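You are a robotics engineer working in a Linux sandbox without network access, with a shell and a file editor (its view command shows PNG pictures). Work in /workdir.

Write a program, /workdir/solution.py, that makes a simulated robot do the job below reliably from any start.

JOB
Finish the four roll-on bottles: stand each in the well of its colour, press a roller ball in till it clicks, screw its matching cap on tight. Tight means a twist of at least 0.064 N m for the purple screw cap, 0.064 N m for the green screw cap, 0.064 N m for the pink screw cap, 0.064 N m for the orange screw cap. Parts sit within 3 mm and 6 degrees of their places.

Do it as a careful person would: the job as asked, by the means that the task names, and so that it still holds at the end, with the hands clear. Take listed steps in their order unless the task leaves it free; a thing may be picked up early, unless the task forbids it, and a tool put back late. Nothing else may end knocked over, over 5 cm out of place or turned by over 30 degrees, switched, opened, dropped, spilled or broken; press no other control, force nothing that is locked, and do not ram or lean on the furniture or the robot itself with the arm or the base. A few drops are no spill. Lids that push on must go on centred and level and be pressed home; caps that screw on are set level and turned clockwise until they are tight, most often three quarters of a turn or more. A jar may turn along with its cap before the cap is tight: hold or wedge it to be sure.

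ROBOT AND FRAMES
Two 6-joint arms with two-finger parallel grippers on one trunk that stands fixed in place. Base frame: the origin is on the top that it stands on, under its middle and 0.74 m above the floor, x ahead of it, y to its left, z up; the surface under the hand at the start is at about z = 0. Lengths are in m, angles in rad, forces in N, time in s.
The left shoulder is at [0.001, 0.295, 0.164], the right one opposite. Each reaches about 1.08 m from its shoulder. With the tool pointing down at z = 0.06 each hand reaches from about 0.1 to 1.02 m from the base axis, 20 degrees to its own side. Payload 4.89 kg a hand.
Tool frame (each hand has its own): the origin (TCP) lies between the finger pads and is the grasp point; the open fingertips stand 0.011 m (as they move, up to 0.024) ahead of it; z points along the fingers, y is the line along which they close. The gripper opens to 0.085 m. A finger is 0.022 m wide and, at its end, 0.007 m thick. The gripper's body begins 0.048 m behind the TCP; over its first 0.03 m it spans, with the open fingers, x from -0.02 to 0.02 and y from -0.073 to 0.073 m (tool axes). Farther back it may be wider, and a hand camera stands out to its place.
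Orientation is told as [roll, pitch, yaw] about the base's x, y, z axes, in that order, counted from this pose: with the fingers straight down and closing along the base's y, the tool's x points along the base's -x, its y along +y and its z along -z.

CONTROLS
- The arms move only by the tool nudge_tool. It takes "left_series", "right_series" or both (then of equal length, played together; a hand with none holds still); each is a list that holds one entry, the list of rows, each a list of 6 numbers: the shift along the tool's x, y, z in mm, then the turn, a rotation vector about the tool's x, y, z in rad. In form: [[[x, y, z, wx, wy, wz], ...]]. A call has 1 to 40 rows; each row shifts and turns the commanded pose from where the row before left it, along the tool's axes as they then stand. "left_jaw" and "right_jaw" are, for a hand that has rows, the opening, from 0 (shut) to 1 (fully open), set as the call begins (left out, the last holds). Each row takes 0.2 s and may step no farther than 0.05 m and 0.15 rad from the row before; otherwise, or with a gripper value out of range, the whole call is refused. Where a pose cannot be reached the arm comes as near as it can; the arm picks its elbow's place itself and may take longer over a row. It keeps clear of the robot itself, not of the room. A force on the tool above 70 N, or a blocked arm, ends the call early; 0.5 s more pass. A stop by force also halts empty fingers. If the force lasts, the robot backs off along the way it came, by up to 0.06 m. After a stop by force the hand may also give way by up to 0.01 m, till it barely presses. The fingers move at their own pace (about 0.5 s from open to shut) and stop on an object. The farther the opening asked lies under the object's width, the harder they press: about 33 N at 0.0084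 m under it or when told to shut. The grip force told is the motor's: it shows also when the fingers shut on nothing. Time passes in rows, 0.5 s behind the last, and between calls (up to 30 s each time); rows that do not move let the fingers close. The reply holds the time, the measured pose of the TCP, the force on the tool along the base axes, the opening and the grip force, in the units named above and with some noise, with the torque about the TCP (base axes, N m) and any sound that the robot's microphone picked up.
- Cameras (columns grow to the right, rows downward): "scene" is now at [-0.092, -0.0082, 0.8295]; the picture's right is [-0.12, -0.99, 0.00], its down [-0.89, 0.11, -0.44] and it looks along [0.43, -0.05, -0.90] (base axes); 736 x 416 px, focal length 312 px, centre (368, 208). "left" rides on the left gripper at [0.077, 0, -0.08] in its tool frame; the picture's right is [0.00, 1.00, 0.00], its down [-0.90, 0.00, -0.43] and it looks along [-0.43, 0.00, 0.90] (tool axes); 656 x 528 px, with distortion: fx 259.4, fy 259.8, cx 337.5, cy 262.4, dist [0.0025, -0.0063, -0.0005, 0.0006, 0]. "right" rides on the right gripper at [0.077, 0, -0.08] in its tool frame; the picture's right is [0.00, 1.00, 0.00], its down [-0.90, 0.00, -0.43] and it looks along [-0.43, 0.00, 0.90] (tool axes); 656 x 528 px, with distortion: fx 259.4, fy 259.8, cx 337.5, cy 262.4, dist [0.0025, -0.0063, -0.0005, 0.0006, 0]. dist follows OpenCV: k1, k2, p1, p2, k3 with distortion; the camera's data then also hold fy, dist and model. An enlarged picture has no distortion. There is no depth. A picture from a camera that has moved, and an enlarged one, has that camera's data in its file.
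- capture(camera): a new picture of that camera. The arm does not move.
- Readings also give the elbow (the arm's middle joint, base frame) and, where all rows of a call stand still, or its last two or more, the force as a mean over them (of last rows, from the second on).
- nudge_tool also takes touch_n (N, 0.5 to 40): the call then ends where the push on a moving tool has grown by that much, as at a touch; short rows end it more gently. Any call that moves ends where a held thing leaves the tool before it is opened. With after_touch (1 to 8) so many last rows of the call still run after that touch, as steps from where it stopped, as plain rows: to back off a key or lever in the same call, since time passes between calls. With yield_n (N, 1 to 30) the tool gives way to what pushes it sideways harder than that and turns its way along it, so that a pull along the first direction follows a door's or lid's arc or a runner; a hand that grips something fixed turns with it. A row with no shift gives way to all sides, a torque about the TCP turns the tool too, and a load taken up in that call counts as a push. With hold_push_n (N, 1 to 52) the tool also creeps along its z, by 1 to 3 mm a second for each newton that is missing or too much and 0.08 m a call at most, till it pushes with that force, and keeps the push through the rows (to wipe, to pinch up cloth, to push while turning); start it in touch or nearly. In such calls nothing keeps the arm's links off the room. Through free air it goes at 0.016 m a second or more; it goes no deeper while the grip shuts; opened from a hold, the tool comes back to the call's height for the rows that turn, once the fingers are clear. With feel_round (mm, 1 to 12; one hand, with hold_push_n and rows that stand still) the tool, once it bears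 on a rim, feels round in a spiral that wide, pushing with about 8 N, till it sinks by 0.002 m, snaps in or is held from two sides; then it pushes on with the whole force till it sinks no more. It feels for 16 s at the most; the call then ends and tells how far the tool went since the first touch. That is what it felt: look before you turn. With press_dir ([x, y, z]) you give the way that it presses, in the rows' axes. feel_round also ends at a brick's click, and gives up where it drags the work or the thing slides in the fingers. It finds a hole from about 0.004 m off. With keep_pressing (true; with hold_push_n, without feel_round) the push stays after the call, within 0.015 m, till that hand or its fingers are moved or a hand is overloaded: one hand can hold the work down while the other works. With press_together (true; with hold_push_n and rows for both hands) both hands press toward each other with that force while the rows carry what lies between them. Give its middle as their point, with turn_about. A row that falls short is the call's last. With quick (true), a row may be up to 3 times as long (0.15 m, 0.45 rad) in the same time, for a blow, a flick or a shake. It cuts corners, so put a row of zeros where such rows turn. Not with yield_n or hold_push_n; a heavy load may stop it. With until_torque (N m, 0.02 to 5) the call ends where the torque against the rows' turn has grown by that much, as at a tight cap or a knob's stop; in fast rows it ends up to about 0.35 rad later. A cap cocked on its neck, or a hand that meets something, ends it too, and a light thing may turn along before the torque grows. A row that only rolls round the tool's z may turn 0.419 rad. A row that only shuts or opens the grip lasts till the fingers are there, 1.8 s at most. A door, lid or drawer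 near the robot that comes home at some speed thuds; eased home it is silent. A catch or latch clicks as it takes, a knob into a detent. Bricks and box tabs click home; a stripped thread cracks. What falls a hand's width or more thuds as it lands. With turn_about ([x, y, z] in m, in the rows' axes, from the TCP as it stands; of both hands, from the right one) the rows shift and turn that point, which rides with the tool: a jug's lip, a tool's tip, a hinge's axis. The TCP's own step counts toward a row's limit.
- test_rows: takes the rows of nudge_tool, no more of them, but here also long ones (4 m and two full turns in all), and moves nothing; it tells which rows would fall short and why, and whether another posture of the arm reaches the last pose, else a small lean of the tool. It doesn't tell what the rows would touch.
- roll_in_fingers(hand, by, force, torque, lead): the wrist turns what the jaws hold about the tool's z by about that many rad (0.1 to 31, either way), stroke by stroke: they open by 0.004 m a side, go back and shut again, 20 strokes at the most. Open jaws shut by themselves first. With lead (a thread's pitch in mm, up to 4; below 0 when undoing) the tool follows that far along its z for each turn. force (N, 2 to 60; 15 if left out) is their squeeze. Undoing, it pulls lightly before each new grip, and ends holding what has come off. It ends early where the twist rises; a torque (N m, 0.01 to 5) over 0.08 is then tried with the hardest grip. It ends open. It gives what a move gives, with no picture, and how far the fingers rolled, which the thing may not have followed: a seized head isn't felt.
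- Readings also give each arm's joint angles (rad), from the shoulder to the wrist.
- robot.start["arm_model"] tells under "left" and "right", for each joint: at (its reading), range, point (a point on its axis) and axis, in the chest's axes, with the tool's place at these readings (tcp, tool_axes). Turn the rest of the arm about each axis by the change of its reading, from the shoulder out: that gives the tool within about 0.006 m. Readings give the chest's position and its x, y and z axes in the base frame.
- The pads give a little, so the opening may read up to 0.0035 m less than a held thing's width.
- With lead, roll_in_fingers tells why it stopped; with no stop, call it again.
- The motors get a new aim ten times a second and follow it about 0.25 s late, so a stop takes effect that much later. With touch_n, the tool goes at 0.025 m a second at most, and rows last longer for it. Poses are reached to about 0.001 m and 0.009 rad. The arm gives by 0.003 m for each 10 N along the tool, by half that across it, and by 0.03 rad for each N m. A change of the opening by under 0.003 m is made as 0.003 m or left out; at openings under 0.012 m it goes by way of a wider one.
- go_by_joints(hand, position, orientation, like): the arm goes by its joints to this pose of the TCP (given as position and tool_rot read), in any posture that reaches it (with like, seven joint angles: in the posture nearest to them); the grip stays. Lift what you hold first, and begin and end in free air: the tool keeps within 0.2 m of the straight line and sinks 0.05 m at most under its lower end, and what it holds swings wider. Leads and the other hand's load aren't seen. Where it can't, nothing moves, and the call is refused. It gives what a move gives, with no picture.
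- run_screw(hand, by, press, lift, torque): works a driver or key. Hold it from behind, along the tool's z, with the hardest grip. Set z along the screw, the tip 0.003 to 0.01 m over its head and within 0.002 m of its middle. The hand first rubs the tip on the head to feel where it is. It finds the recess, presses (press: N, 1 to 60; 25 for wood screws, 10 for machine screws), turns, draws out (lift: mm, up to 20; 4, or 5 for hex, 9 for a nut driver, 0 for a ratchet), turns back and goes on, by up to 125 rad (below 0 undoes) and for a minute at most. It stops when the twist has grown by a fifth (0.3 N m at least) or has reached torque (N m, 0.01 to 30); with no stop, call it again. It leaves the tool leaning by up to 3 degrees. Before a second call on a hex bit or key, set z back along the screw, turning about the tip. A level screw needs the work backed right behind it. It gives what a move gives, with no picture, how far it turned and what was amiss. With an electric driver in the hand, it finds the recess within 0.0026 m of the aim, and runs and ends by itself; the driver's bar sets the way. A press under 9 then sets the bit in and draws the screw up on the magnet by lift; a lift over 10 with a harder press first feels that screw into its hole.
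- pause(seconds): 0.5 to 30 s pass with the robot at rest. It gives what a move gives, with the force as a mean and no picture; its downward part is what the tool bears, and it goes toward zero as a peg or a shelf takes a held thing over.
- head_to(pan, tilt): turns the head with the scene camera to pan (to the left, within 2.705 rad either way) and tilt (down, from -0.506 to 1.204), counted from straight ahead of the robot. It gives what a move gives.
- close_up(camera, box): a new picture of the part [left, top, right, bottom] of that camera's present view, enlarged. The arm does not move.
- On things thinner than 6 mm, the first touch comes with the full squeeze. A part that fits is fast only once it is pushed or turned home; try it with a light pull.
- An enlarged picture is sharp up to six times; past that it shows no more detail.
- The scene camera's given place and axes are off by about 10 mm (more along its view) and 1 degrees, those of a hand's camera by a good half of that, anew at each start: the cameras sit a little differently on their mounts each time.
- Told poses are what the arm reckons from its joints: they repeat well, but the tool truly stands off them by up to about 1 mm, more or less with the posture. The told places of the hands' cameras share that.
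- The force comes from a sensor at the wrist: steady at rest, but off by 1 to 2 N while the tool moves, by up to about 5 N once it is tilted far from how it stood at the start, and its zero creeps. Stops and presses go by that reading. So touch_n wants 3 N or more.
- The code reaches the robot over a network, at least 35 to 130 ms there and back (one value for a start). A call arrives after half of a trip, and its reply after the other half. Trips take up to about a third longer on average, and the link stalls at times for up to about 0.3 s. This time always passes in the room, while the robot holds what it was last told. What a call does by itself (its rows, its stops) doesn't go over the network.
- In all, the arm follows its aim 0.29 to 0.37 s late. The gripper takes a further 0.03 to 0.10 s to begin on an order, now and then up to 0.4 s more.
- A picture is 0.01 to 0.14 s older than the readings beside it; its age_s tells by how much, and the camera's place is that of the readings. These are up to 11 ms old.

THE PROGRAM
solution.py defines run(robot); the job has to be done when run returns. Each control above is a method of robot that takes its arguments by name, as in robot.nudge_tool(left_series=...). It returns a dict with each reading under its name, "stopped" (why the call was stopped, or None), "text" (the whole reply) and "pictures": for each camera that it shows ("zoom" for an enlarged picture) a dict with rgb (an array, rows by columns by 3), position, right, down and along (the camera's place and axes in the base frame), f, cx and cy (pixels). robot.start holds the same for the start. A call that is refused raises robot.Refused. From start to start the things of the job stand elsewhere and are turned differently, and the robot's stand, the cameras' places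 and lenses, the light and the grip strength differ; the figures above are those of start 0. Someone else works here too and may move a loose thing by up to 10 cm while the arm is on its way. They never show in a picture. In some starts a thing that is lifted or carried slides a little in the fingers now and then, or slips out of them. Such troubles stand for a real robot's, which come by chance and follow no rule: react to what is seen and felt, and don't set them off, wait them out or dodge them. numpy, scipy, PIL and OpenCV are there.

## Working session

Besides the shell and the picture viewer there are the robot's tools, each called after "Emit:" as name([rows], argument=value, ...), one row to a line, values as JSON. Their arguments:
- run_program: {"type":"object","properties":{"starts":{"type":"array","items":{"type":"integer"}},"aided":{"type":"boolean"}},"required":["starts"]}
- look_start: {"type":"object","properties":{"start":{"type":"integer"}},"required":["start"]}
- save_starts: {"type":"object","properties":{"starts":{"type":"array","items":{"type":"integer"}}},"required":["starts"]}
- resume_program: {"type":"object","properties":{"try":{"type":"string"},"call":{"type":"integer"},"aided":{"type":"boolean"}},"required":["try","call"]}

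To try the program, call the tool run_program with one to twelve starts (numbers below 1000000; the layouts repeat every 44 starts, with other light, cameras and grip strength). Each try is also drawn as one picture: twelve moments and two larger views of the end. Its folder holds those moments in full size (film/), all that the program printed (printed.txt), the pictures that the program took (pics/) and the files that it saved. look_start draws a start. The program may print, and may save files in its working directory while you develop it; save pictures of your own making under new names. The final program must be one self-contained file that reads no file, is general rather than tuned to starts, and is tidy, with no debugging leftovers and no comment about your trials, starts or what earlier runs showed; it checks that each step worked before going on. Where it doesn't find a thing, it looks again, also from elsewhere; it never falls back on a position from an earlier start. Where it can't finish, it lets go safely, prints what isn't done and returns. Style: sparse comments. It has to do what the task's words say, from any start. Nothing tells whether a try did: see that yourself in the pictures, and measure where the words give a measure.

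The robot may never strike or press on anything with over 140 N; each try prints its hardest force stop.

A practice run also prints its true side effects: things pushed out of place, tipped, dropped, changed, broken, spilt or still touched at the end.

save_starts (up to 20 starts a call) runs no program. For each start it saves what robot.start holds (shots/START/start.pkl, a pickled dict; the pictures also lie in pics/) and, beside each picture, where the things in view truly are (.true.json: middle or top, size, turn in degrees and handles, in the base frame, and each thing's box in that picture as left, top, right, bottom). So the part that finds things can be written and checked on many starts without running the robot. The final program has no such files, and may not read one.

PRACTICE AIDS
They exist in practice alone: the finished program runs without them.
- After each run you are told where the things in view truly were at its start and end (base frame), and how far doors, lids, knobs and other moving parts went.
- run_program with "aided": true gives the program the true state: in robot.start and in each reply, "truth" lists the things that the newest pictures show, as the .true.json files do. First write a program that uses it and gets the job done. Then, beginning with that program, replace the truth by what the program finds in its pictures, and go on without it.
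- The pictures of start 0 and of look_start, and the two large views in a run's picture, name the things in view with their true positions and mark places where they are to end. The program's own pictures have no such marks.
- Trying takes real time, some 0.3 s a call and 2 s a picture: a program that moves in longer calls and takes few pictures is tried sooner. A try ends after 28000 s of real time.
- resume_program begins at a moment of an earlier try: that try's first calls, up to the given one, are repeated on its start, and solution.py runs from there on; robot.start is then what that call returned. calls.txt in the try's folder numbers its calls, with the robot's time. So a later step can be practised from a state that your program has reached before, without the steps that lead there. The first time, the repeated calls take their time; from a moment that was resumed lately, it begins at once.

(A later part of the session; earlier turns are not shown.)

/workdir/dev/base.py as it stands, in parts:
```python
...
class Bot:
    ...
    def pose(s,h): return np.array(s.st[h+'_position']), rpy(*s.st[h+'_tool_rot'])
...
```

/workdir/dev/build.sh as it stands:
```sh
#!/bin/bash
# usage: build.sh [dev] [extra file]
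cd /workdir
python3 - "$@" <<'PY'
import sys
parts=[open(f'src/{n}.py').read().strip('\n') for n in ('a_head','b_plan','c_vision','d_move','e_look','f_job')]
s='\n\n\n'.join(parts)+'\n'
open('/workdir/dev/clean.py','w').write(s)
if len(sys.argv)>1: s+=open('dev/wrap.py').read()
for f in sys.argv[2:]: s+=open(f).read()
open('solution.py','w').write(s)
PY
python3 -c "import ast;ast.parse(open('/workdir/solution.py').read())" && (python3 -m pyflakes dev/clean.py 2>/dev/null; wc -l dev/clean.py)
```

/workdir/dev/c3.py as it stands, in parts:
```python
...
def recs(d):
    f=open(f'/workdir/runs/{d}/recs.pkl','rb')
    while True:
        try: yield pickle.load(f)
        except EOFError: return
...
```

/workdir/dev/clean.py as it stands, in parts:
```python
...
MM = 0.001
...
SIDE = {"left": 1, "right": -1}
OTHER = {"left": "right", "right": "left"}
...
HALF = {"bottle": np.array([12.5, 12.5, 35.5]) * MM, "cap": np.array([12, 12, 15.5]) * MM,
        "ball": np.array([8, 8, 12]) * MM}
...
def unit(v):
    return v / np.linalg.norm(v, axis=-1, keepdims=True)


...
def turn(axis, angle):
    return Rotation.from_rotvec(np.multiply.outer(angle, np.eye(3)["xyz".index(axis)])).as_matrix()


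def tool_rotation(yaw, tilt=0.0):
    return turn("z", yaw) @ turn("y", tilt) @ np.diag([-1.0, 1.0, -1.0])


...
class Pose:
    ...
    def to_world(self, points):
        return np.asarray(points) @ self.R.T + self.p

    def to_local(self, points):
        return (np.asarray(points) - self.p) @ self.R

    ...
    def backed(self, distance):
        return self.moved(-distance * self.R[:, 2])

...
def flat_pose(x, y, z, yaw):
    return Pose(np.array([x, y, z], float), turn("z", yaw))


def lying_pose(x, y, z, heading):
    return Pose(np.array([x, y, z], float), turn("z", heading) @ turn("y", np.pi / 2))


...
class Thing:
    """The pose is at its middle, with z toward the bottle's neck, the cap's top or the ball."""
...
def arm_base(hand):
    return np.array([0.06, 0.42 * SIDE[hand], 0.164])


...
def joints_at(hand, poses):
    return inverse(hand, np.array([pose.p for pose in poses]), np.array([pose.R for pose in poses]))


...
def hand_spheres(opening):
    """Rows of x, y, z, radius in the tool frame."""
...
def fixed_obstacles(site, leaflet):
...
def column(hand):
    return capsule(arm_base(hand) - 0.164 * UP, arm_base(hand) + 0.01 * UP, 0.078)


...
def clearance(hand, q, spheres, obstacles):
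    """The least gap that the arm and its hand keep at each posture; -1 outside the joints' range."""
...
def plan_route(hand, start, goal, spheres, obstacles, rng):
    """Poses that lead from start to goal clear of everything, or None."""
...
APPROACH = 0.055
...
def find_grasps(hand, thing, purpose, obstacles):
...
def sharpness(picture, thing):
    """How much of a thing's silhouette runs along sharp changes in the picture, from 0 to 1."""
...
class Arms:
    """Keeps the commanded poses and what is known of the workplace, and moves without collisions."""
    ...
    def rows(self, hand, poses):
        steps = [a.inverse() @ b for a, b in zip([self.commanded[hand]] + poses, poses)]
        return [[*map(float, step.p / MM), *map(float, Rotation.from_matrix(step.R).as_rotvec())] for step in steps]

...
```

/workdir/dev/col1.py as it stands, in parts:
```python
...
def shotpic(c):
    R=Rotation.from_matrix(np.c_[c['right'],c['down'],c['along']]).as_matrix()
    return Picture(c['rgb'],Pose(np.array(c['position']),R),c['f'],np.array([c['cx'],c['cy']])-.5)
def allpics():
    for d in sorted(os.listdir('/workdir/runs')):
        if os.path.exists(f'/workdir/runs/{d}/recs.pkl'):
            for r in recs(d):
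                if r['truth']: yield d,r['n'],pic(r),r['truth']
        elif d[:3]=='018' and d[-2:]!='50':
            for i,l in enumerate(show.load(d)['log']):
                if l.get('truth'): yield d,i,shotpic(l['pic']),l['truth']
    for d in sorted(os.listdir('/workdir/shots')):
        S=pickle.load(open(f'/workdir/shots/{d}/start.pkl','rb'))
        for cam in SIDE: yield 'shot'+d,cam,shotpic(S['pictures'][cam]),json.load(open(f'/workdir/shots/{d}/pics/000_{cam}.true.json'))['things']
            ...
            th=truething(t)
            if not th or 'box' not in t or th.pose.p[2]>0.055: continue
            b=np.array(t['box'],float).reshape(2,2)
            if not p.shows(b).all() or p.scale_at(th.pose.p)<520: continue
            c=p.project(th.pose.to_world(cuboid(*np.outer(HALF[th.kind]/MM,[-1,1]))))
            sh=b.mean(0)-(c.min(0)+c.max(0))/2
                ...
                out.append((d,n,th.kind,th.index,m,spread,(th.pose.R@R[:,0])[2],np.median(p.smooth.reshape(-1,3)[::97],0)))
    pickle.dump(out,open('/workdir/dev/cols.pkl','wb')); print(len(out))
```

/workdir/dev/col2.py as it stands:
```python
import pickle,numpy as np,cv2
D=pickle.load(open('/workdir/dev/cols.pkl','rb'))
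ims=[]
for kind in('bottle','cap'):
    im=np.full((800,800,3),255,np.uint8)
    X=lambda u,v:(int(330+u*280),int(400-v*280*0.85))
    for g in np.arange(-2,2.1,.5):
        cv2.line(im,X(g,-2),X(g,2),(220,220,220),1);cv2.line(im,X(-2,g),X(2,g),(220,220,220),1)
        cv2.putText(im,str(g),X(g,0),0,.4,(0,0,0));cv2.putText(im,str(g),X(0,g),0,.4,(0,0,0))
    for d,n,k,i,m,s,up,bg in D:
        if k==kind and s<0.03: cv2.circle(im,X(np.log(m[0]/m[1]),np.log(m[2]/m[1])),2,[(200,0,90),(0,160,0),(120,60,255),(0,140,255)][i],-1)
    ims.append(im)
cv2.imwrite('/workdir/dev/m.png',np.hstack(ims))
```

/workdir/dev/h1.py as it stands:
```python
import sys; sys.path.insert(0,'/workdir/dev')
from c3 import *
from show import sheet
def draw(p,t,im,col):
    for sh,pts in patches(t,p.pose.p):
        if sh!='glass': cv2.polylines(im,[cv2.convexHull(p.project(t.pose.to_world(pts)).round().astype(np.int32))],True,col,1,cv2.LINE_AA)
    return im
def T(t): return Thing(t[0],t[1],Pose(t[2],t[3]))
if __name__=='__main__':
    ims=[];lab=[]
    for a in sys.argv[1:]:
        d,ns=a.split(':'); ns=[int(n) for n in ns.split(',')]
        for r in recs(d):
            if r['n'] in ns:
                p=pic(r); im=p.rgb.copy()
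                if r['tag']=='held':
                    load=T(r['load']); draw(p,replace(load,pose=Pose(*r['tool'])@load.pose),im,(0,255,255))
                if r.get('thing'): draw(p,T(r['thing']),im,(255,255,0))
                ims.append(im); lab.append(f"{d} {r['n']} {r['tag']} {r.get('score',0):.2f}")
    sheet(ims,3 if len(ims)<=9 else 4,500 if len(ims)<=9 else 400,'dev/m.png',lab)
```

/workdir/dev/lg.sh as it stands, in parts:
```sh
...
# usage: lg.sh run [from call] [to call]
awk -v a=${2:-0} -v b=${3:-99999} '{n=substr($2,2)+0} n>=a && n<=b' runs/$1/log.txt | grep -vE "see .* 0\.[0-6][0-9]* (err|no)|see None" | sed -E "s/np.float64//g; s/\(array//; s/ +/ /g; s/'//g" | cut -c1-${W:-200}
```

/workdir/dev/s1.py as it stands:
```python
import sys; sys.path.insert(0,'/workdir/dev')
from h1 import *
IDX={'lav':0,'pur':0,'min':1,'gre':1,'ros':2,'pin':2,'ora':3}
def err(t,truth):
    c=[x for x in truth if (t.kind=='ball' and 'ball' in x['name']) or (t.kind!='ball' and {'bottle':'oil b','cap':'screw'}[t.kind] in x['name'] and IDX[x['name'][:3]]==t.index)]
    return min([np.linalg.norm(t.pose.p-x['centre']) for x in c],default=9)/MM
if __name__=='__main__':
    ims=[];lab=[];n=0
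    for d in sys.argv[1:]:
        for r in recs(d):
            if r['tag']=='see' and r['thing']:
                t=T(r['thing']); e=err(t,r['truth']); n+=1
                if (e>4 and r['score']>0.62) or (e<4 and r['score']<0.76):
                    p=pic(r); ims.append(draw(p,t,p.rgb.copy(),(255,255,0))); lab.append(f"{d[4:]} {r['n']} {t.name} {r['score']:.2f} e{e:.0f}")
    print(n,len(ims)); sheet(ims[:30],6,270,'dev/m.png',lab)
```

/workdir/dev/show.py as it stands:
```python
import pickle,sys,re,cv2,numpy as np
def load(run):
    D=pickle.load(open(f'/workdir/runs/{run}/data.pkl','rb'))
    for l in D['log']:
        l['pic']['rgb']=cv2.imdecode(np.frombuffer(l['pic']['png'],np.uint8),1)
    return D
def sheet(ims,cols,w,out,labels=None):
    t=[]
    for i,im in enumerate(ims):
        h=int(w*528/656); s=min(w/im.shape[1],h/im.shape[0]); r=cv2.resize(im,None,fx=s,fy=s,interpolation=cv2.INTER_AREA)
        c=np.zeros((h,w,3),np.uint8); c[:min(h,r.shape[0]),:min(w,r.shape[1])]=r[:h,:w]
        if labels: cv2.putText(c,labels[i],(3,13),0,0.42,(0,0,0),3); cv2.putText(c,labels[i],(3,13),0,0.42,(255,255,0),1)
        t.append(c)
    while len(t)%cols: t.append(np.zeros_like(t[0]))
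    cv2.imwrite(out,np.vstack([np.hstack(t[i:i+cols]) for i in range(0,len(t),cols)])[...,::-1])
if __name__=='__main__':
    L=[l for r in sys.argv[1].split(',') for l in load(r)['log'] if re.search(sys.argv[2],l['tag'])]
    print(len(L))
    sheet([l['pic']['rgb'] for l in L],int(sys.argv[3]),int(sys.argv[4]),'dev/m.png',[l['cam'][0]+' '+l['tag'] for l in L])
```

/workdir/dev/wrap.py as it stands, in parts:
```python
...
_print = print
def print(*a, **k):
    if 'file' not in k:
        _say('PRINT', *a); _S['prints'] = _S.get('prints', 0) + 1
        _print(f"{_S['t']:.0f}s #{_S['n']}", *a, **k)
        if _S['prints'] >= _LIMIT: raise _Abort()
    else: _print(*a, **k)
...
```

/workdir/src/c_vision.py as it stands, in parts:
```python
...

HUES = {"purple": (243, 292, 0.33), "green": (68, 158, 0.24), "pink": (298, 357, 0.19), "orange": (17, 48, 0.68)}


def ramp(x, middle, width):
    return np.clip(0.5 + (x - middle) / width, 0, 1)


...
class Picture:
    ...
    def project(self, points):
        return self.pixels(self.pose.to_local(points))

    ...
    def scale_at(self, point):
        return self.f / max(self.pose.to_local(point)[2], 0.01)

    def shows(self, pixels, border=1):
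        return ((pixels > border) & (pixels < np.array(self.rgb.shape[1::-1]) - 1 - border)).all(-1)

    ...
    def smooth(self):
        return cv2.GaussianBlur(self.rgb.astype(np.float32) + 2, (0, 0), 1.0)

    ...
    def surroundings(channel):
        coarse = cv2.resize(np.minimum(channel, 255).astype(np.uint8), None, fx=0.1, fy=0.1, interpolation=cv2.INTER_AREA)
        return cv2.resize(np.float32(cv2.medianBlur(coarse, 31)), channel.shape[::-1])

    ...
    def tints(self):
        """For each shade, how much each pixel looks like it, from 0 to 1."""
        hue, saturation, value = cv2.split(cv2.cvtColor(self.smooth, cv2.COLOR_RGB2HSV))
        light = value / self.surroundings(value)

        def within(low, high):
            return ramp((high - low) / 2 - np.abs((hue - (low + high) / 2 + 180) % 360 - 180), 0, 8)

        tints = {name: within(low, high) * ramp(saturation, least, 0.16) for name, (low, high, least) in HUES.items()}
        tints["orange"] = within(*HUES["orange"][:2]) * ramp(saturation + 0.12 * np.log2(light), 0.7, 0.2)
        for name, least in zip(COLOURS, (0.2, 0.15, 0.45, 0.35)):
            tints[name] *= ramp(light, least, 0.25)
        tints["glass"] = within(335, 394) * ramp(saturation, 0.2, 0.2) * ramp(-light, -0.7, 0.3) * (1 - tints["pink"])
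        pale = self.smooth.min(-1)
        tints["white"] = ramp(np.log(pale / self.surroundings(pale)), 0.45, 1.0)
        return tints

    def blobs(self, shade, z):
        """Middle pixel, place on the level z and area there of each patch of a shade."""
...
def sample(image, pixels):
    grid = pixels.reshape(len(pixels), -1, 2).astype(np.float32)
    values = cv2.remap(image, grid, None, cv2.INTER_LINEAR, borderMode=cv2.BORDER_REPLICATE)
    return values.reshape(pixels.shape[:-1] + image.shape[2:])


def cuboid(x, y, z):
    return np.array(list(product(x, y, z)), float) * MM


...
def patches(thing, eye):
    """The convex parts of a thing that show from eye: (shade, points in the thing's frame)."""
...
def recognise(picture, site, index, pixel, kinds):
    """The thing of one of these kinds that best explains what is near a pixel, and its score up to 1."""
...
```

View /workdir/dev/m.png

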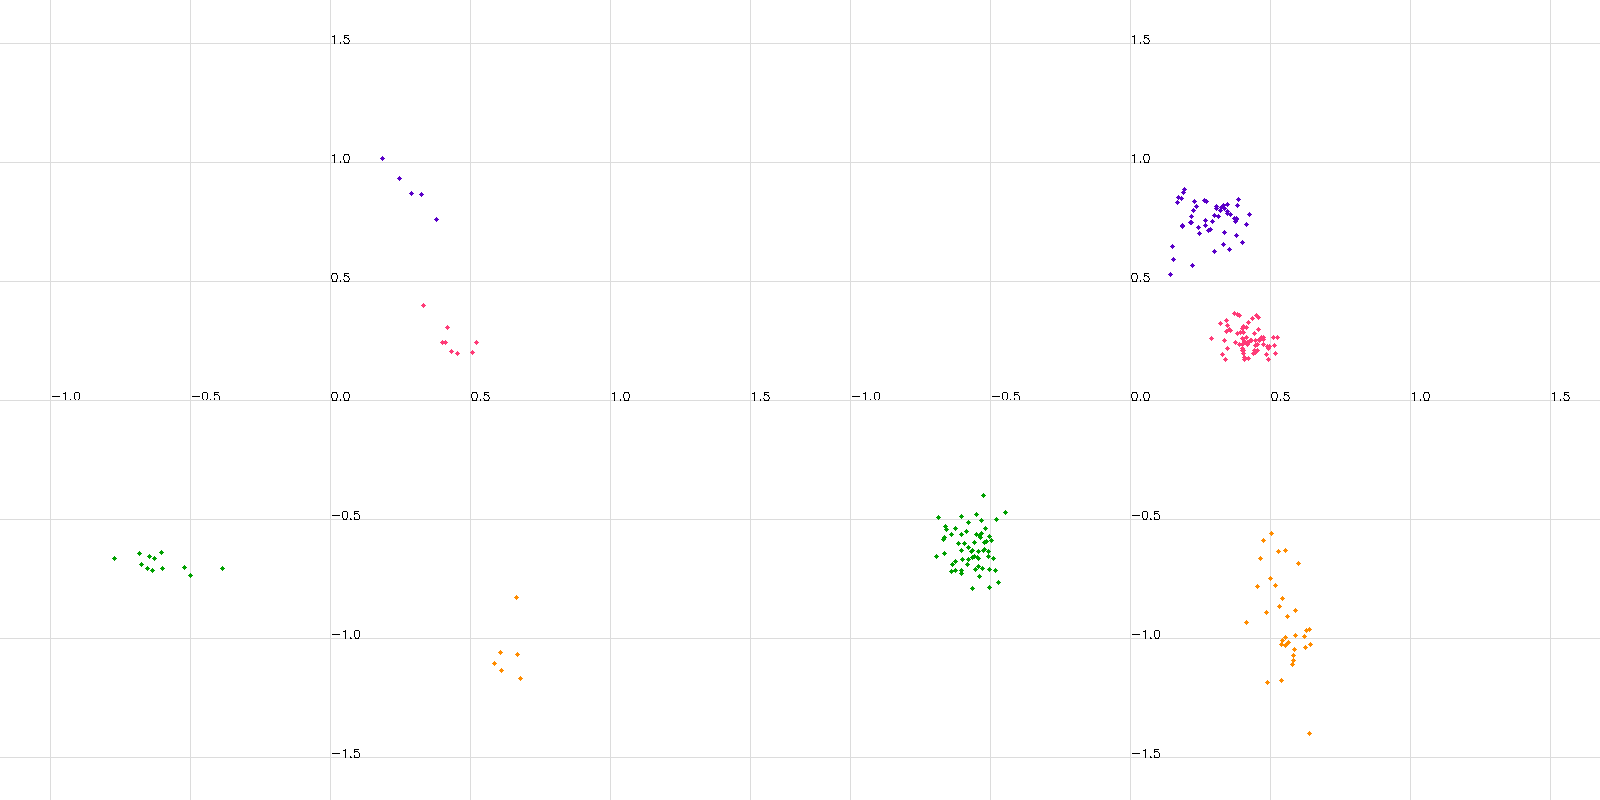

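```bash
cd /workdir; python3 - <<'E'
p='dev/col1.py'; s=open(p).read()
s=s.replace("if os.path.exists(f'/workdir/runs/{d}/recs.pkl'):","if d>'020' and os.path.exists(f'/workdir/runs/{d}/recs.pkl'):").replace("if r['truth']: yield","if r['truth'] and r['tag']!='cal': yield")
s=s.replace("""            if not th or 'box' not in t or th.pose.p[2]>0.055: continue
            b=np.array(t['box'],float).reshape(2,2)
            if not p.shows(b).all() or p.scale_at(th.pose.p)<520: continue
""","""            if not th or (th.pose.p[2]>0.055 and th.pose.p[2]<0.1): continue
            c=p.project(th.pose.to_world(cuboid(*np.outer(HALF[th.kind]/MM,[-1,1]))))
            if 'box' not in t and not '020'<d<'999': continue
            b=np.array(t['box'],float).reshape(2,2) if 'box' in t else np.array([c.min(0),c.max(0)])
            if not p.shows(b).all() or p.scale_at(th.pose.p)<520: continue
""")
open(p,'w').write(s)
E
python3 dev/col1.py && python3 dev/col2.py && echo ok
```

```text
1036
ok
```

View /workdir/dev/m.png

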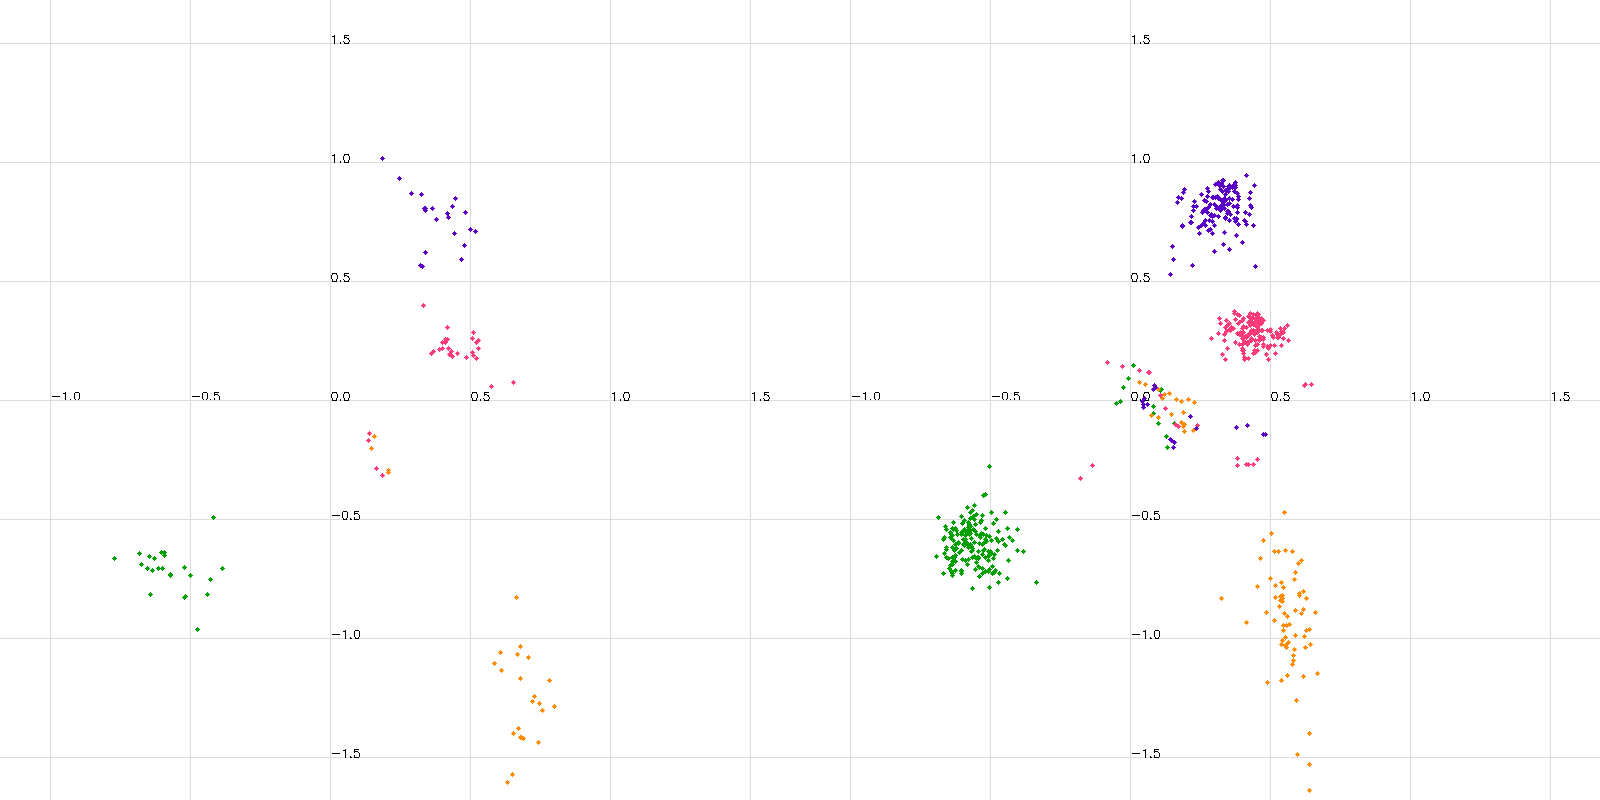

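```bash
cd /workdir; cat > dev/col3.py <<'E'
import sys,os; sys.path.insert(0,'/workdir/dev')
from s1 import *
out=[]
for d in sorted(os.listdir('/workdir/runs')):
    if d<'020': continue
    for r in recs(d):
        if not r.get('thing') or r['thing'][0]=='ball': continue
        t=T(r['thing'])
        if r['tag']=='held': t=replace(t,pose=Pose(*r['tool'])@T(r['load']).pose)
        ok=[i for i in range(4) if err(replace(t,index=i),r['truth'])<3]
        if not ok or r['score']<0.55: continue
        p=pic(r); eye=t.pose.to_local(p.pose.p)
        for k in range(4 if t.kind=='bottle' else 8):
            R=turn('z',k*np.pi/(2 if t.kind=='bottle' else 4))
            if unit(eye-0.0125*R[:,0])@R[:,0]<0.2: continue
            pts=np.array(list(product([12.3],np.linspace(-7,7,7) if t.kind=='bottle' else np.linspace(-3,3,5),np.linspace(-8,13,9))))*MM@R.T
            px=p.project(t.pose.to_world(pts))
            if not p.shows(px).all(): continue
            v=sample(p.smooth,px); m=np.median(v,0)
            out.append((d,r['n'],t.kind,ok[0],m,0,(t.pose.R@R[:,0])[2],np.median(p.smooth.reshape(-1,3)[::97],0)))
pickle.dump(out,open('/workdir/dev/cols.pkl','wb')); print(len(out))
np.set_printoptions(suppress=True,precision=2)
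for i in (0,2):
    L=sorted([o for o in out if o[3]==i],key=lambda o:np.log(o[4][2]/o[4][1])*(1 if i==0 else -1))
    for o in L[:7]+L[-4:]: print(i,o[0],o[1],o[2],o[4].round(),np.log(o[4][[0,2]]/o[4][1]),round(o[6],1),o[7].round())
E
python3 dev/col3.py
```

```text
187
0 020_start2 294 cap [27. 20. 30.] [0.3  0.39] -0.0 [98. 81. 84.]
0 020_start2 37 bottle [93. 58. 95.] [0.47 0.48] 0.0 [142. 144. 154.]
0 020_start3 76 bottle [74. 46. 75.] [0.47 0.49] 0.0 [100. 105. 109.]
0 020_start2 294 cap [77. 51. 84.] [0.41 0.49] 0.0 [98. 81. 84.]
0 020_start2 38 bottle [78. 49. 81.] [0.47 0.5 ] 0.0 [123. 124. 131.]
0 020_start2 60 bottle [91. 57. 94.] [0.48 0.5 ] 0.0 [132. 132. 128.]
0 020_start3 72 bottle [69. 43. 72.] [0.47 0.51] 0.0 [ 97. 104. 107.]
0 020_start0 48 cap [ 88.  66. 155.] [0.29 0.86] 1.0 [ 99.  99. 106.]
0 020_start3 48 cap [ 61.  44. 103.] [0.33 0.86] 1.0 [83. 64. 53.]
0 020_start2 36 cap [ 98.  68. 160.] [0.36 0.86] 1.0 [97. 90. 96.]
0 020_start0 48 cap [ 92.  69. 167.] [0.29 0.89] 0.7 [ 99.  99. 106.]
2 020_start0 49 cap [172. 114. 161.] [0.41 0.35] 0.7 [86. 84. 90.]
2 020_start3 49 cap [152. 110. 155.] [0.32 0.34] 0.7 [68. 73. 85.]
2 020_start1 41 cap [167. 111. 155.] [0.41 0.34] 0.7 [77. 70. 65.]
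2 020_start0 49 cap [171. 111. 155.] [0.44 0.34] 1.0 [86. 84. 90.]
2 020_start3 49 cap [137.  89. 124.] [0.42 0.32] 1.0 [68. 73. 85.]
2 020_start1 41 cap [154.  97. 133.] [0.47 0.32] 1.0 [77. 70. 65.]
2 020_start0 49 cap [117.  67.  90.] [0.55 0.29] 0.7 [86. 84. 90.]
2 020_start2 452 cap [102.  53.  53.] [0.66 0.02] 0.0 [94. 76. 71.]
2 020_start2 59 bottle [152.  77.  76.] [ 0.68 -0.01] -0.0 [206. 165. 132.]
2 020_start3 132 bottle [150.  82.  80.] [ 0.6  -0.02] 0.0 [108.  93.  77.]
2 020_start3 40 bottle [147.  80.  77.] [ 0.61 -0.04] 0.0 [110.  94.  78.]
```

```bash
cd /workdir; cat > dev/col4.py <<'E'
import sys,os; sys.path.insert(0,'/workdir/dev')
from s1 import *
H={k:np.zeros((300,260)) for k in (0,1,2,3,'glass','bg')}
def add(k,px):
    if len(px)<20: return
    u=np.log(px[:,0]/px[:,1]); v=np.log(px[:,2]/px[:,1])
    h=np.histogram2d(1.2-v,u+1,bins=(300,260),range=((0,3),(0,2.6)))[0]; H[k]+=h/len(px)
for d in sorted(os.listdir('/workdir/runs')):
    if d<'020': continue
    for r in recs(d):
        if r['tag']=='wide' and r['site']: add('bg',pic(r).smooth[::3,::3].reshape(-1,3))
        if not r.get('thing') or r['thing'][0]=='ball' or r['tag']!='see': continue
        t=T(r['thing'])
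        ok=[i for i in range(4) if err(replace(t,index=i),r['truth'])<2]
        if not ok or r['score']<0.6: continue
        p=pic(r); m=np.zeros(p.rgb.shape[:2],np.uint8)
        for sh,pts in patches(t,p.pose.p): cv2.fillConvexPoly(m,cv2.convexHull(p.project(t.pose.to_world(pts)).round().astype(np.int32)),1 if sh=='glass' else 2)
        k=np.ones((9,9))
        add(ok[0],p.smooth[cv2.erode(np.uint8(m==2),k)>0]); add('glass',p.smooth[cv2.erode(np.uint8(m==1),k)>0])
def show(keys):
    im=np.ones((300,260,3))
    for k,c in keys:
        a=np.clip(np.log1p(H[k]/H[k].sum()*3e4)/5,0,1)[...,None]; im=im*(1-a)+a*np.array(c)/255
    im=cv2.resize(np.uint8(im*255),None,fx=2.6,fy=2.6)
    X=lambda u,v:(int((u+1)*260),int((1.2-v)*260))
    for g in np.arange(-2,2.1,.5):
        cv2.line(im,X(g,-2),X(g,2),(200,200,200),1);cv2.line(im,X(-2,g),X(2,g),(200,200,200),1)
        cv2.putText(im,str(g),X(g,0),0,.4,(0,0,0));cv2.putText(im,str(g),X(0,g),0,.4,(0,0,0))
    return im
cv2.imwrite('/workdir/dev/m.png',np.hstack([show([(0,(200,0,90)),(1,(0,160,0)),(2,(120,60,255)),(3,(0,140,255))]),show([('bg',(90,90,90)),('glass',(0,60,160))])]))
E
python3 dev/col4.py && echo ok
```

```text
ok
```

View /workdir/dev/m.png

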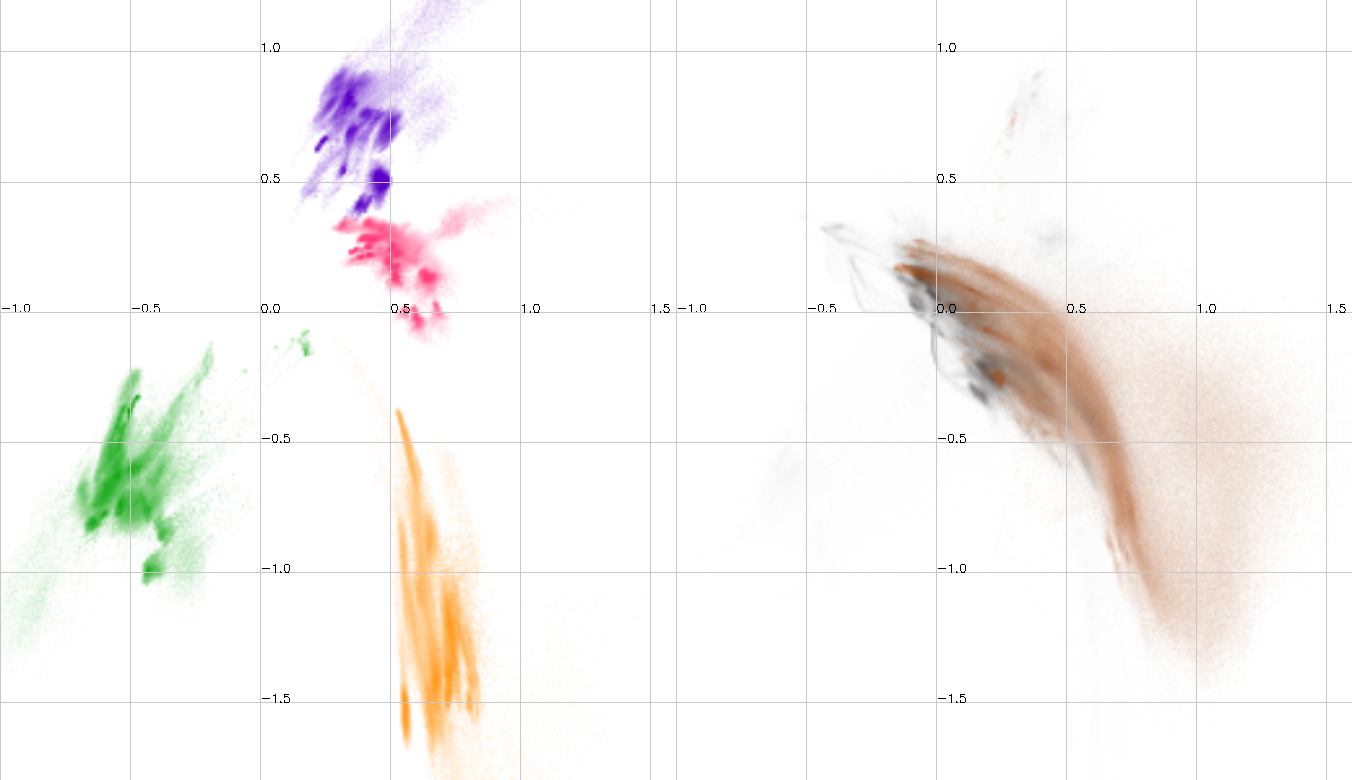

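```bash
cd /workdir; cat > dev/col5.py <<'E'
import sys,os,json; sys.path.insert(0,'/workdir/dev')
from col1 import *
np.set_printoptions(suppress=True,precision=2,linewidth=200)
A=[]
for d in sorted(os.listdir('/workdir/shots')):
    S=pickle.load(open(f'/workdir/shots/{d}/start.pkl','rb'))
    T=json.load(open(f'/workdir/shots/{d}/pics/000_scene.true.json'))['things']
    b=[t for t in T if t['name']=='capping block']
    if not b: continue
    site=flat_pose(*b[0]['centre'][:2],0,np.radians(b[0]['yaw']))
    for cam in ('scene','left','right'):
        p=shotpic(S['pictures'][cam])
        px=p.project(site.to_world(np.array(list(product(np.linspace(-.32,.32,40),np.linspace(-.09,.13,20),[.012])))))
        px=px[p.shows(px)]
        if len(px)<150: continue
        v=sample(p.smooth,px); uv=np.log(v[:,[0,2]]/v[:,1:2]); g=uv[(uv[:,0]-uv[:,1]<0.15)]
        if len(g)>60: A.append([*np.median(g,0),np.median(g.sum(1)),np.median(v[:,1])])
A=np.array(A); print(len(A)); print(np.percentile(A,[0,5,25,50,75,95,100],axis=0))
E
python3 dev/col5.py
```

```text
105
[[ -0.16  -0.01  -0.02  39.14]
 [ -0.13   0.02   0.    66.11]
 [ -0.08   0.08   0.04  79.16]
 [ -0.05   0.1    0.05  94.38]
 [ -0.03   0.14   0.08 111.4 ]
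 [  0.02   0.18   0.1  130.45]
 [  0.05   0.2    0.12 162.56]]
```

```bash
cd /workdir; python3 - <<'E'
p='src/c_vision.py'; s=open(p).read()
old=s[s.index('        hue, saturation, value = cv2.split('):s.index('        pale = self.smooth.min(-1)')]
new='''        hue, saturation, value = cv2.split(cv2.cvtColor(self.smooth, cv2.COLOR_RGB2HSV))
        light = value / self.surroundings(value)
        red, blue = (np.log(self.smooth[..., k] / self.smooth[..., 1]) for k in (0, 2))

        def within(low, high):
            return ramp((high - low) / 2 - np.abs((hue - (low + high) / 2 + 180) % 360 - 180), 0, 8)

        # Shaded faces are lit warmly by the table, so a dark purple has the hue of a bright pink.
        rosy = ramp(red + blue, 0.46, 0.16) * ramp(blue, -0.16, 0.15) * ramp(red, 0.07, 0.1)
        bluish = ramp(blue - 0.4 * red - 0.2 * np.log(light), 0.26, 0.12)
        tints = {"purple": rosy * bluish * ramp(light, 0.2, 0.25),
                 "pink": rosy * (1 - bluish) * ramp(light, 0.45, 0.25),
                 "green": within(68, 158) * ramp(saturation, 0.24, 0.16) * ramp(light, 0.15, 0.25),
                 "orange": within(17, 48) * ramp(saturation + 0.12 * np.log2(light), 0.7, 0.2) * ramp(light, 0.35, 0.25)}
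        tints["glass"] = within(335, 394) * ramp(saturation, 0.2, 0.2) * ramp(-light, -0.7, 0.3) * (1 - tints["pink"])
'''
s=s.replace(old,new)
s=s.replace('''HUES = {"purple": (243, 292, 0.33), "green": (68, 158, 0.24), "pink": (298, 357, 0.19), "orange": (17, 48, 0.68)}


''','')
open(p,'w').write(s)
E
dev/build.sh dev; cat > dev/s2.py <<'E'
# re-run recognise on recorded close-ups
import sys,os,time; sys.path.insert(0,'/workdir/dev')
from s1 import *
from multiprocessing import Pool
cv2.setNumThreads(1)
def job(a):
    d,r=a; p=pic(r); t,sc=recognise(p,Pose(*r['site']),r['index'],r['pixel'],r['kinds'])
    old=err(T(r['thing']),r['truth']) if r['thing'] else 999
    return d,r['n'],t,sc,err(t,r['truth']) if t else 999,r['score'],old
if __name__=='__main__':
    A=[(d,r) for d in sys.argv[1:] for r in recs(d) if r['tag']=='see' and r['score']>0.4]
    t0=time.time(); R=Pool(2).map(job,A,4); print(len(A),round(time.time()-t0))
    for kind in HALF:
        for i in range(4 if kind!='ball' else 1):
            g=[x for x in R if x[2] and x[2].kind==kind and (x[2].index==i or kind=='ball')]
            print(kind,i,'true',sorted(round(x[3],2) for x in g if x[4]<4)[:6],len([x for x in g if x[4]<4]),'maxerr',round(max([x[4] for x in g if x[4]<4 and x[3]>.72],default=0),1),'false',sorted((round(x[3],2) for x in g if x[4]>=4),reverse=True)[:5])
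    ims=[];lab=[]
    for (d,r),(_,n,t,sc,e,so,eo) in zip(A,R):
        if t and ((e>4 and sc>0.66) or (e<4 and sc<0.76) or (eo<4 and so>0.6 and e>4)):
            p=pic(r); ims.append(draw(p,t,p.rgb.copy(),(255,255,0))); lab.append(f"{d[:3]}s{d[9:]} {n} {t.name} {sc:.2f} e{e:.0f}")
    print(len(ims)); ims and sheet(ims[:30],6,270,'dev/m.png',lab)
E
python3 dev/s2.py 020_start0 020_start1 020_start2 020_start3 | sed 's/np.float64//g'
```

```text
1477 dev/clean.py
133 24
bottle 0 true [(0.85), (0.86), (0.9), (0.91), (0.91), (0.91)] 8 maxerr 1.7 false []
bottle 1 true [(0.82), (0.86), (0.87), (0.89), (0.89), (0.89)] 9 maxerr 1.6 false [(0.41)]
bottle 2 true [(0.77), (0.84), (0.85), (0.85), (0.87), (0.88)] 12 maxerr 1.8 false [(0.67), (0.64), (0.58), (0.56), (0.55)]
bottle 3 true [(0.85), (0.88), (0.88), (0.91), (0.91), (0.91)] 8 maxerr 1.0 false []
cap 0 true [(0.83), (0.89), (0.91), (0.93), (0.93), (0.99)] 6 maxerr 1.5 false [(0.54), (0.54)]
cap 1 true [(0.8), (0.83), (0.87), (0.87), (0.9), (0.91)] 12 maxerr 1.7 false [(0.93)]
cap 2 true [(0.87), (0.9), (0.91), (0.91), (0.92), (0.97)] 7 maxerr 1.8 false [(0.73), (0.55), (0.54), (0.54), (0.53)]
cap 3 true [(0.75), (0.84), (0.91), (0.94)] 4 maxerr 1.0 false [(0.53), (0.48), (0.46), (0.43)]
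ball 0 true [(0.78), (0.78), (0.79), (0.8), (0.81), (0.81)] 8 maxerr 1.2 false [(0.66), (0.48), (0.48), (0.47), (0.44)]
4
```

```bash
cd /workdir; cat > dev/s3.py <<'E'
import sys,os,time; sys.path.insert(0,'/workdir/dev')
from s1 import *
import clean
ims=[];lab=[]
for a in sys.argv[1:]:
  d,ns=a.split(':')
  for r in recs(d):
    if r['tag']=='see' and str(r['n']) in ns.split(','):
        p=pic(r); old=clean.refine; L=[]
        def rf(picture,thing,lowest=-1):
            o=old(picture,thing,lowest); L.append(o); return o
        clean.refine=rf; t,sc=recognise(p,Pose(*r['site']),r['index'],r['pixel'],r['kinds']); clean.refine=old
        for th,sh in L: print(a,th.name,th.attitude,round(th.pose.p[2],3),'share',round(sh,2),'sharp',round(sharpness(p,th),2),'err',round(err(th,r['truth']),1))
        print(' ->',t.name,round(sc,2))
        best=min(L,key=lambda o:err(o[0],r['truth']))[0]
        ims+=[draw(p,best,p.rgb.copy(),(255,255,0)),np.uint8(255*np.dstack([p.tints[t.shade],p.tints['glass'],p.tints['glass']]))]
sheet(ims,4,400,'dev/m.png')
E
python3 dev/s3.py 020_start2:42 020_start0:44
```

```text
020_start2:42 pink bottle upright 0.035 share 0.36 sharp 0.05 err 27.4
020_start2:42 pink bottle lying 0.013 share 0.96 sharp 0.92 err 1.0
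020_start2:42 pink bottle lying 0.013 share 0.96 sharp 0.46 err 6.0
020_start2:42 pink cap upright 0.016 share 0.43 sharp 0.64 err 458.1
020_start2:42 pink cap lying 0.012 share 0.54 sharp 0.64 err 455.7
 -> pink bottle 0.92
020_start0:44 orange bottle upright 0.084 share 0.23 sharp 0.14 err 202.5
020_start0:44 orange bottle upright 0.047 share 0.17 sharp 0.17 err 232.3
020_start0:44 orange bottle lying 0.025 share 0.16 sharp 0.25 err 232.9
020_start0:44 orange bottle lying 0.025 share 0.16 sharp 0.17 err 228.1
020_start0:44 orange cap upright 0.027 share 0.25 sharp 0.73 err 8.9
020_start0:44 orange cap lying 0.024 share 0.5 sharp 0.99 err 0.2
 -> orange cap 0.75
```

View /workdir/dev/m.png

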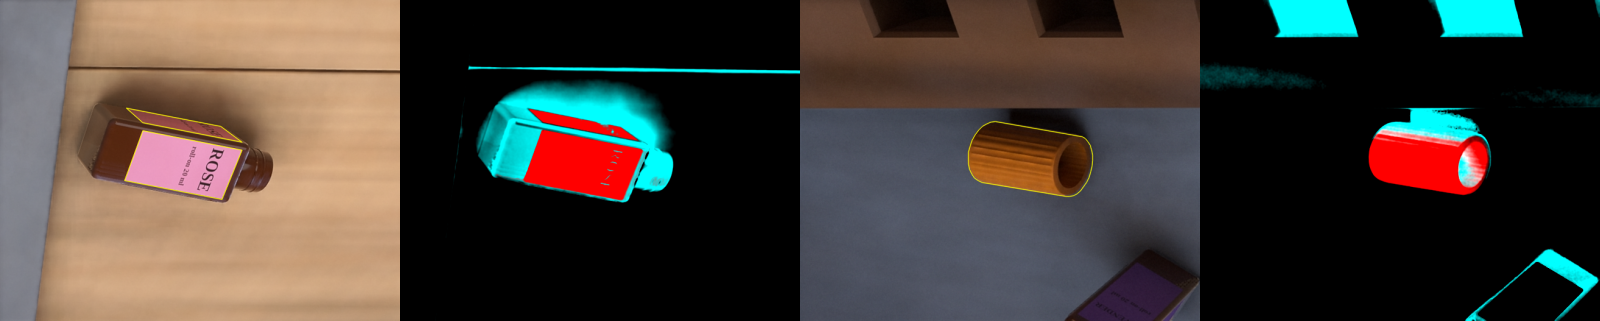

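```bash
cd /workdir; grep -E "test_rows|NO ROUTE" runs/020_start1/log.txt | cut -c14-210 | sort | uniq -c | sort -rn | head; cat dev/g3.py | head -40; cat > dev/b1.py <<'E'
import sys; sys.path.insert(0,'/workdir/dev')
from clean import *
np.set_printoptions(suppress=True,precision=3,linewidth=200)
site=flat_pose(0.291,-0.014,0,np.radians(-94))
for hd in (71,251):
  t=Thing('bottle',0,lying_pose(0.228,0.389,0.0125,np.radians(hd)))
  for purpose in('tip','shift'):
    for g in find_grasps('left',t,purpose,fixed_obstacles(site,None))[:4]:
        h=g.tool.backed(APPROACH); q=joints_at('left',[h]); print(hd,purpose,round(g.cost,1),h.p,h.R[:,2],h.R[:,0],q[0])
E
python3 dev/b1.py
```

```text
    150  test_rows left hand would fall short: row 15 (row 15: the arm would meet the robot's body; short by 0.005 m and 0.035 rad; another posture of the arm reaches th
     30 test_rows left hand would fall short: row 15 (row 15: the arm would meet the robot's body; short by 0.005 m and 0.035 rad; another posture of the arm reaches th
     26  NO ROUTE left [249.1 451.   60.5] 0.1
     24  NO ROUTE left [249.1 451.   60.5] 0.0
      9 NO ROUTE left [249.1 451.   60.5] 0.0
      1 NO ROUTE left [249.1 451.   60.5] 0.1
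import sys; sys.path.insert(0,'dev')
from base import *
np.set_printoptions(suppress=True,precision=3,linewidth=200)
L=pickle.load(open('runs/011_start0/geo.pkl','rb'))
a=np.radians(-75.3);u=np.array([np.cos(a),np.sin(a),0]);v=np.array([-u[1],u[0],0]);o=np.array([.294,-.034,0]);A=np.stack([u,v,[0,0,1]],1)
C=[cam(c,MOUNT0['left']) if h=='left' else c for h,c in L]
def box(lo,hi):
    import itertools
    P=np.array(list(itertools.product(*zip(lo,hi))));return [(P[i],P[j]) for i in range(8) for j in range(i) if bin(i^j).count('1')==1]
def circ(c,r):
    t=np.linspace(0,2*np.pi,25);P=np.array(c)+r*np.stack([np.cos(t),np.sin(t),0*t],1);return list(zip(P[:-1],P[1:]))
B=lambda E:[(o+A@p,o+A@q) for p,q in E]
E=B(box([.56,-.75,.22],[.66,-.19,.30]))+B(box([-.63,-.38,-.001],[.63,.42,0]))+B(box([-.35,-.115,0],[.35,.155,.012]))+B(box([-.7,.42,.17],[.47,.45,.27]))
E+=circ([0,0,0],.05)+circ([0,0,.05],.05)+box([-.09,-.03,.085],[.075,.03,.115])+circ([0,0,.2],.017)+circ([0,0,.4],.017)+circ([0,0,.6],.017)
la=np.radians(-72);lu=np.array([np.cos(la),np.sin(la),0]);lv=np.array([-lu[1],lu[0],0]);lo=np.array([.576,.033,0])
P=[lo+lu*x+lv*y+[0,0,z] for x,y,z in[(-.21,-.0965,0),(.21,-.0965,0),(.21,.0965,.265),(-.21,.0965,.265)]];E+=list(zip(P,P[1:]+P[:1]))
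ims=[]
for c in C[:6]:
    im=(255*(cv2.resize(c['rgb'][...,::-1],None,fx=1.1,fy=1.1)/255.)**.7).astype(np.uint8)
    for p,q in E:
        S=p+np.linspace(0,1,30)[:,None]*(q-p);S=S[(S-c['position'])@c['along']>.05]
        if len(S)>1: cv2.polylines(im,[(proj(c,S)*1.1).astype(np.int32)],False,(0,255,0))
    ims.append(im[::-1,::-1])
cv2.imwrite('dev/m.png',np.vstack([np.hstack(ims[:3]),np.hstack(ims[3:])]))
def ray(i,x,y):
    x=x/.9384-i%3*736;y=y/.9384-[0,528,1056,1472][i//3];c=C[i]
    if i<6:x,y=656-x,528-y
    d=c['along']+c['right']*(x-c['cx'])/c['f']+c['down']*(y-c['cy'])/c['f'];return c['position'],d/np.linalg.norm(d)
def tri(*o_):
    M=0;b=0
    for k in o_:
        p,d=ray(*k);Q=np.eye(3)-np.outer(d,d);M=M+Q;b=b+Q@p
    return (np.linalg.solve(M,b)-o)@A
print(tri((0,388,245),(1,966,272),(2,1712,297),(4,890,720),(6,257,1205),(7,1139,1243)))
print('towel',tri((0,445,241),(1,1023,271),(2,1767,294),(3,112,712)))
print('bar end',tri((6,459,1208),(11,1556,1618),(4,1020,722)),tri((6,445,1195),(11,1533,1610),(4,1016,724)))
71 tip 0.8 [0.249 0.451 0.061] [-0.257 -0.745 -0.616] [-0.2   -0.582  0.788] [-1.119 -0.032  2.477  1.541  1.476  0.074]
71 tip 1.0 [0.249 0.449 0.059] [-0.257 -0.745 -0.616] [-0.2   -0.582  0.788] [-1.118 -0.032  2.483  1.547  1.476  0.075]
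71 tip 1.1 [0.248 0.447 0.057] [-0.257 -0.745 -0.616] [-0.2   -0.582  0.788] [-1.118 -0.032  2.489  1.553  1.475  0.075]
71 tip 2.0 [0.249 0.451 0.061] [-0.257 -0.745 -0.616] [-0.2   -0.582  0.788] [-1.119 -0.032  2.477  1.541  1.476  0.074]
71 shift 2.9 [0.251 0.457 0.052] [-0.282 -0.819 -0.5  ] [-0.163 -0.473  0.866] [-1.128  0.132  2.422  1.51   1.475  0.056]
71 shift 2.9 [0.251 0.455 0.05 ] [-0.282 -0.819 -0.5  ] [-0.163 -0.473  0.866] [-1.128  0.132  2.429  1.516  1.474  0.056]
71 shift 3.0 [0.25  0.453 0.049] [-0.282 -0.819 -0.5  ] [-0.163 -0.473  0.866] [-1.127  0.131  2.435  1.522  1.474  0.056]
71 shift 4.0 [0.251 0.457 0.052] [-0.282 -0.819 -0.5  ] [-0.163 -0.473  0.866] [-1.128  0.132  2.422  1.51   1.475  0.056]
251 shift 2.9 [0.249 0.449 0.051] [-0.282 -0.819 -0.5  ] [-0.163 -0.473  0.866] [-1.126  0.117  2.441  1.514  1.472  0.057]
251 shift 2.9 [0.248 0.447 0.05 ] [-0.282 -0.819 -0.5  ] [-0.163 -0.473  0.866] [-1.125  0.117  2.447  1.52   1.472  0.057]
251 shift 3.0 [0.247 0.445 0.049] [-0.282 -0.819 -0.5  ] [-0.163 -0.473  0.866] [-1.124  0.116  2.454  1.526  1.471  0.058]
251 shift 4.0 [0.249 0.449 0.051] [-0.282 -0.819 -0.5  ] [-0.163 -0.473  0.866] [-1.126  0.117  2.441  1.514  1.472  0.057]
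```

```bash
cd /workdir; cat > dev/x1.py <<'E'
def run(robot):
    import re
    job = Arms(robot); job.site = flat_pose(0.291,-0.014,0,np.radians(-94)); rng = np.random.default_rng(1); out = []
    for hand in SIDE:
        obst = fixed_obstacles(job.site, None) + [column(OTHER[hand])]; n = 0
        while n < 330:
            if n % 3 < 2:
                a, r = rng.uniform(-2.2, 1.6), rng.uniform(0.1, 0.27); p = arm_base(hand) * [1, 1, 0] + [r * np.cos(a), SIDE[hand] * r * np.sin(a), rng.uniform(0.035, 0.16)]
            else: p = np.array([rng.uniform(-0.05, 0.25), SIDE[hand] * rng.uniform(-0.3, 0.3), rng.uniform(0.035, 0.16)])
            goal = Pose(p, tool_rotation(rng.uniform(-3.2, 3.2), rng.choice([0, 0, 0.4, -0.4, 0.8, -0.8, 0.8, -0.8])))
            if n == 0 and hand == 'left': z = np.array([-0.257, -0.745, -0.616]); x = np.array([-0.2, -0.582, 0.788]); goal = Pose(np.array([0.249, 0.451, 0.061]), Rotation.from_matrix(np.c_[x, np.cross(z, x), z]).as_matrix())
            if not clearance(hand, joints_at(hand, [goal]), hand_spheres(0.04), obst)[0] > 0.002: continue
            route = plan_route(hand, job.commanded[hand], goal, hand_spheres(0.04), obst, rng)
            if not route or len(route) > 40: continue
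            text = robot.test_rows(**{hand + '_series': [job.rows(hand, route)]})['text']; n += 1
            out.append((hand, [(q.p, q.R) for q in route], text))
    _pk.dump(out, open('x1.pkl', 'wb')); _print(len(out), sum('fall short' in o[2] for o in out))
E
dev/build.sh dev dev/x1.py
```

```text
1477 dev/clean.py
```

Emit:
run_program(starts=[1], aided=true)

```text
start 1: the program ran to its end; ended at 90 s after 660 calls; force stops 0; side effects: none; picture: runs/021_start1/film.png
truly, at the start (base frame, m): lavender oil bottle middle [0.228, 0.389, 0.013], turned 161.0 degrees; mint oil bottle middle [0.377, -0.019, 0.048], turned 79.0 degrees; rose oil bottle middle [0.382, 0.389, 0.013], turned 180.0 degrees; orange oil bottle middle [0.125, 0.192, 0.013], turned 33.0 degrees; roller ball middle [0.369, -0.188, 0.031], turned -94.0 degrees; purple screw cap middle [0.176, -0.218, 0.024], turned 48.0 degrees; roller ball middle [0.366, -0.233, 0.031], turned -94.0 degrees; green screw cap middle [0.367, -0.426, 0.012], turned 78.0 degrees; roller ball middle [0.363, -0.278, 0.031], turned -94.0 degrees; pink screw cap middle [0.284, -0.198, 0.024], turned 16.0 degrees; roller ball middle [0.359, -0.322, 0.031], turned -94.0 degrees; orange screw cap middle [0.415, -0.11, 0.024], turned 36.0 degrees; roll-on bottle leaflet middle [0.576, -0.065, 0.133], turned -90.0 degrees; capping block middle [0.291, -0.014, 0.03], turned -94.0 degrees; grey work board middle [0.311, -0.016, 0.014], turned -94.0 degrees
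truly, at the end (base frame, m): lavender oil bottle middle [0.228, 0.389, 0.013], turned 161.0 degrees; mint oil bottle middle [0.377, -0.019, 0.048], turned 79.0 degrees; rose oil bottle middle [0.382, 0.389, 0.013], turned 180.0 degrees; orange oil bottle middle [0.125, 0.192, 0.013], turned 33.0 degrees; roller ball middle [0.369, -0.188, 0.031], turned -94.0 degrees; purple screw cap middle [0.176, -0.218, 0.024], turned 48.0 degrees; roller ball middle [0.366, -0.233, 0.031], turned -94.0 degrees; green screw cap middle [0.367, -0.426, 0.012], turned 78.0 degrees; roller ball middle [0.363, -0.278, 0.031], turned -94.0 degrees; pink screw cap middle [0.284, -0.198, 0.024], turned 16.0 degrees; roller ball middle [0.359, -0.322, 0.031], turned -94.0 degrees; orange screw cap middle [0.415, -0.11, 0.024], turned 36.0 degrees; roll-on bottle leaflet middle [0.576, -0.065, 0.133], turned -90.0 degrees; capping block middle [0.291, -0.014, 0.03], turned -94.0 degrees; grey work board middle [0.311, -0.016, 0.014], turned -94.0 degrees
660 117
```

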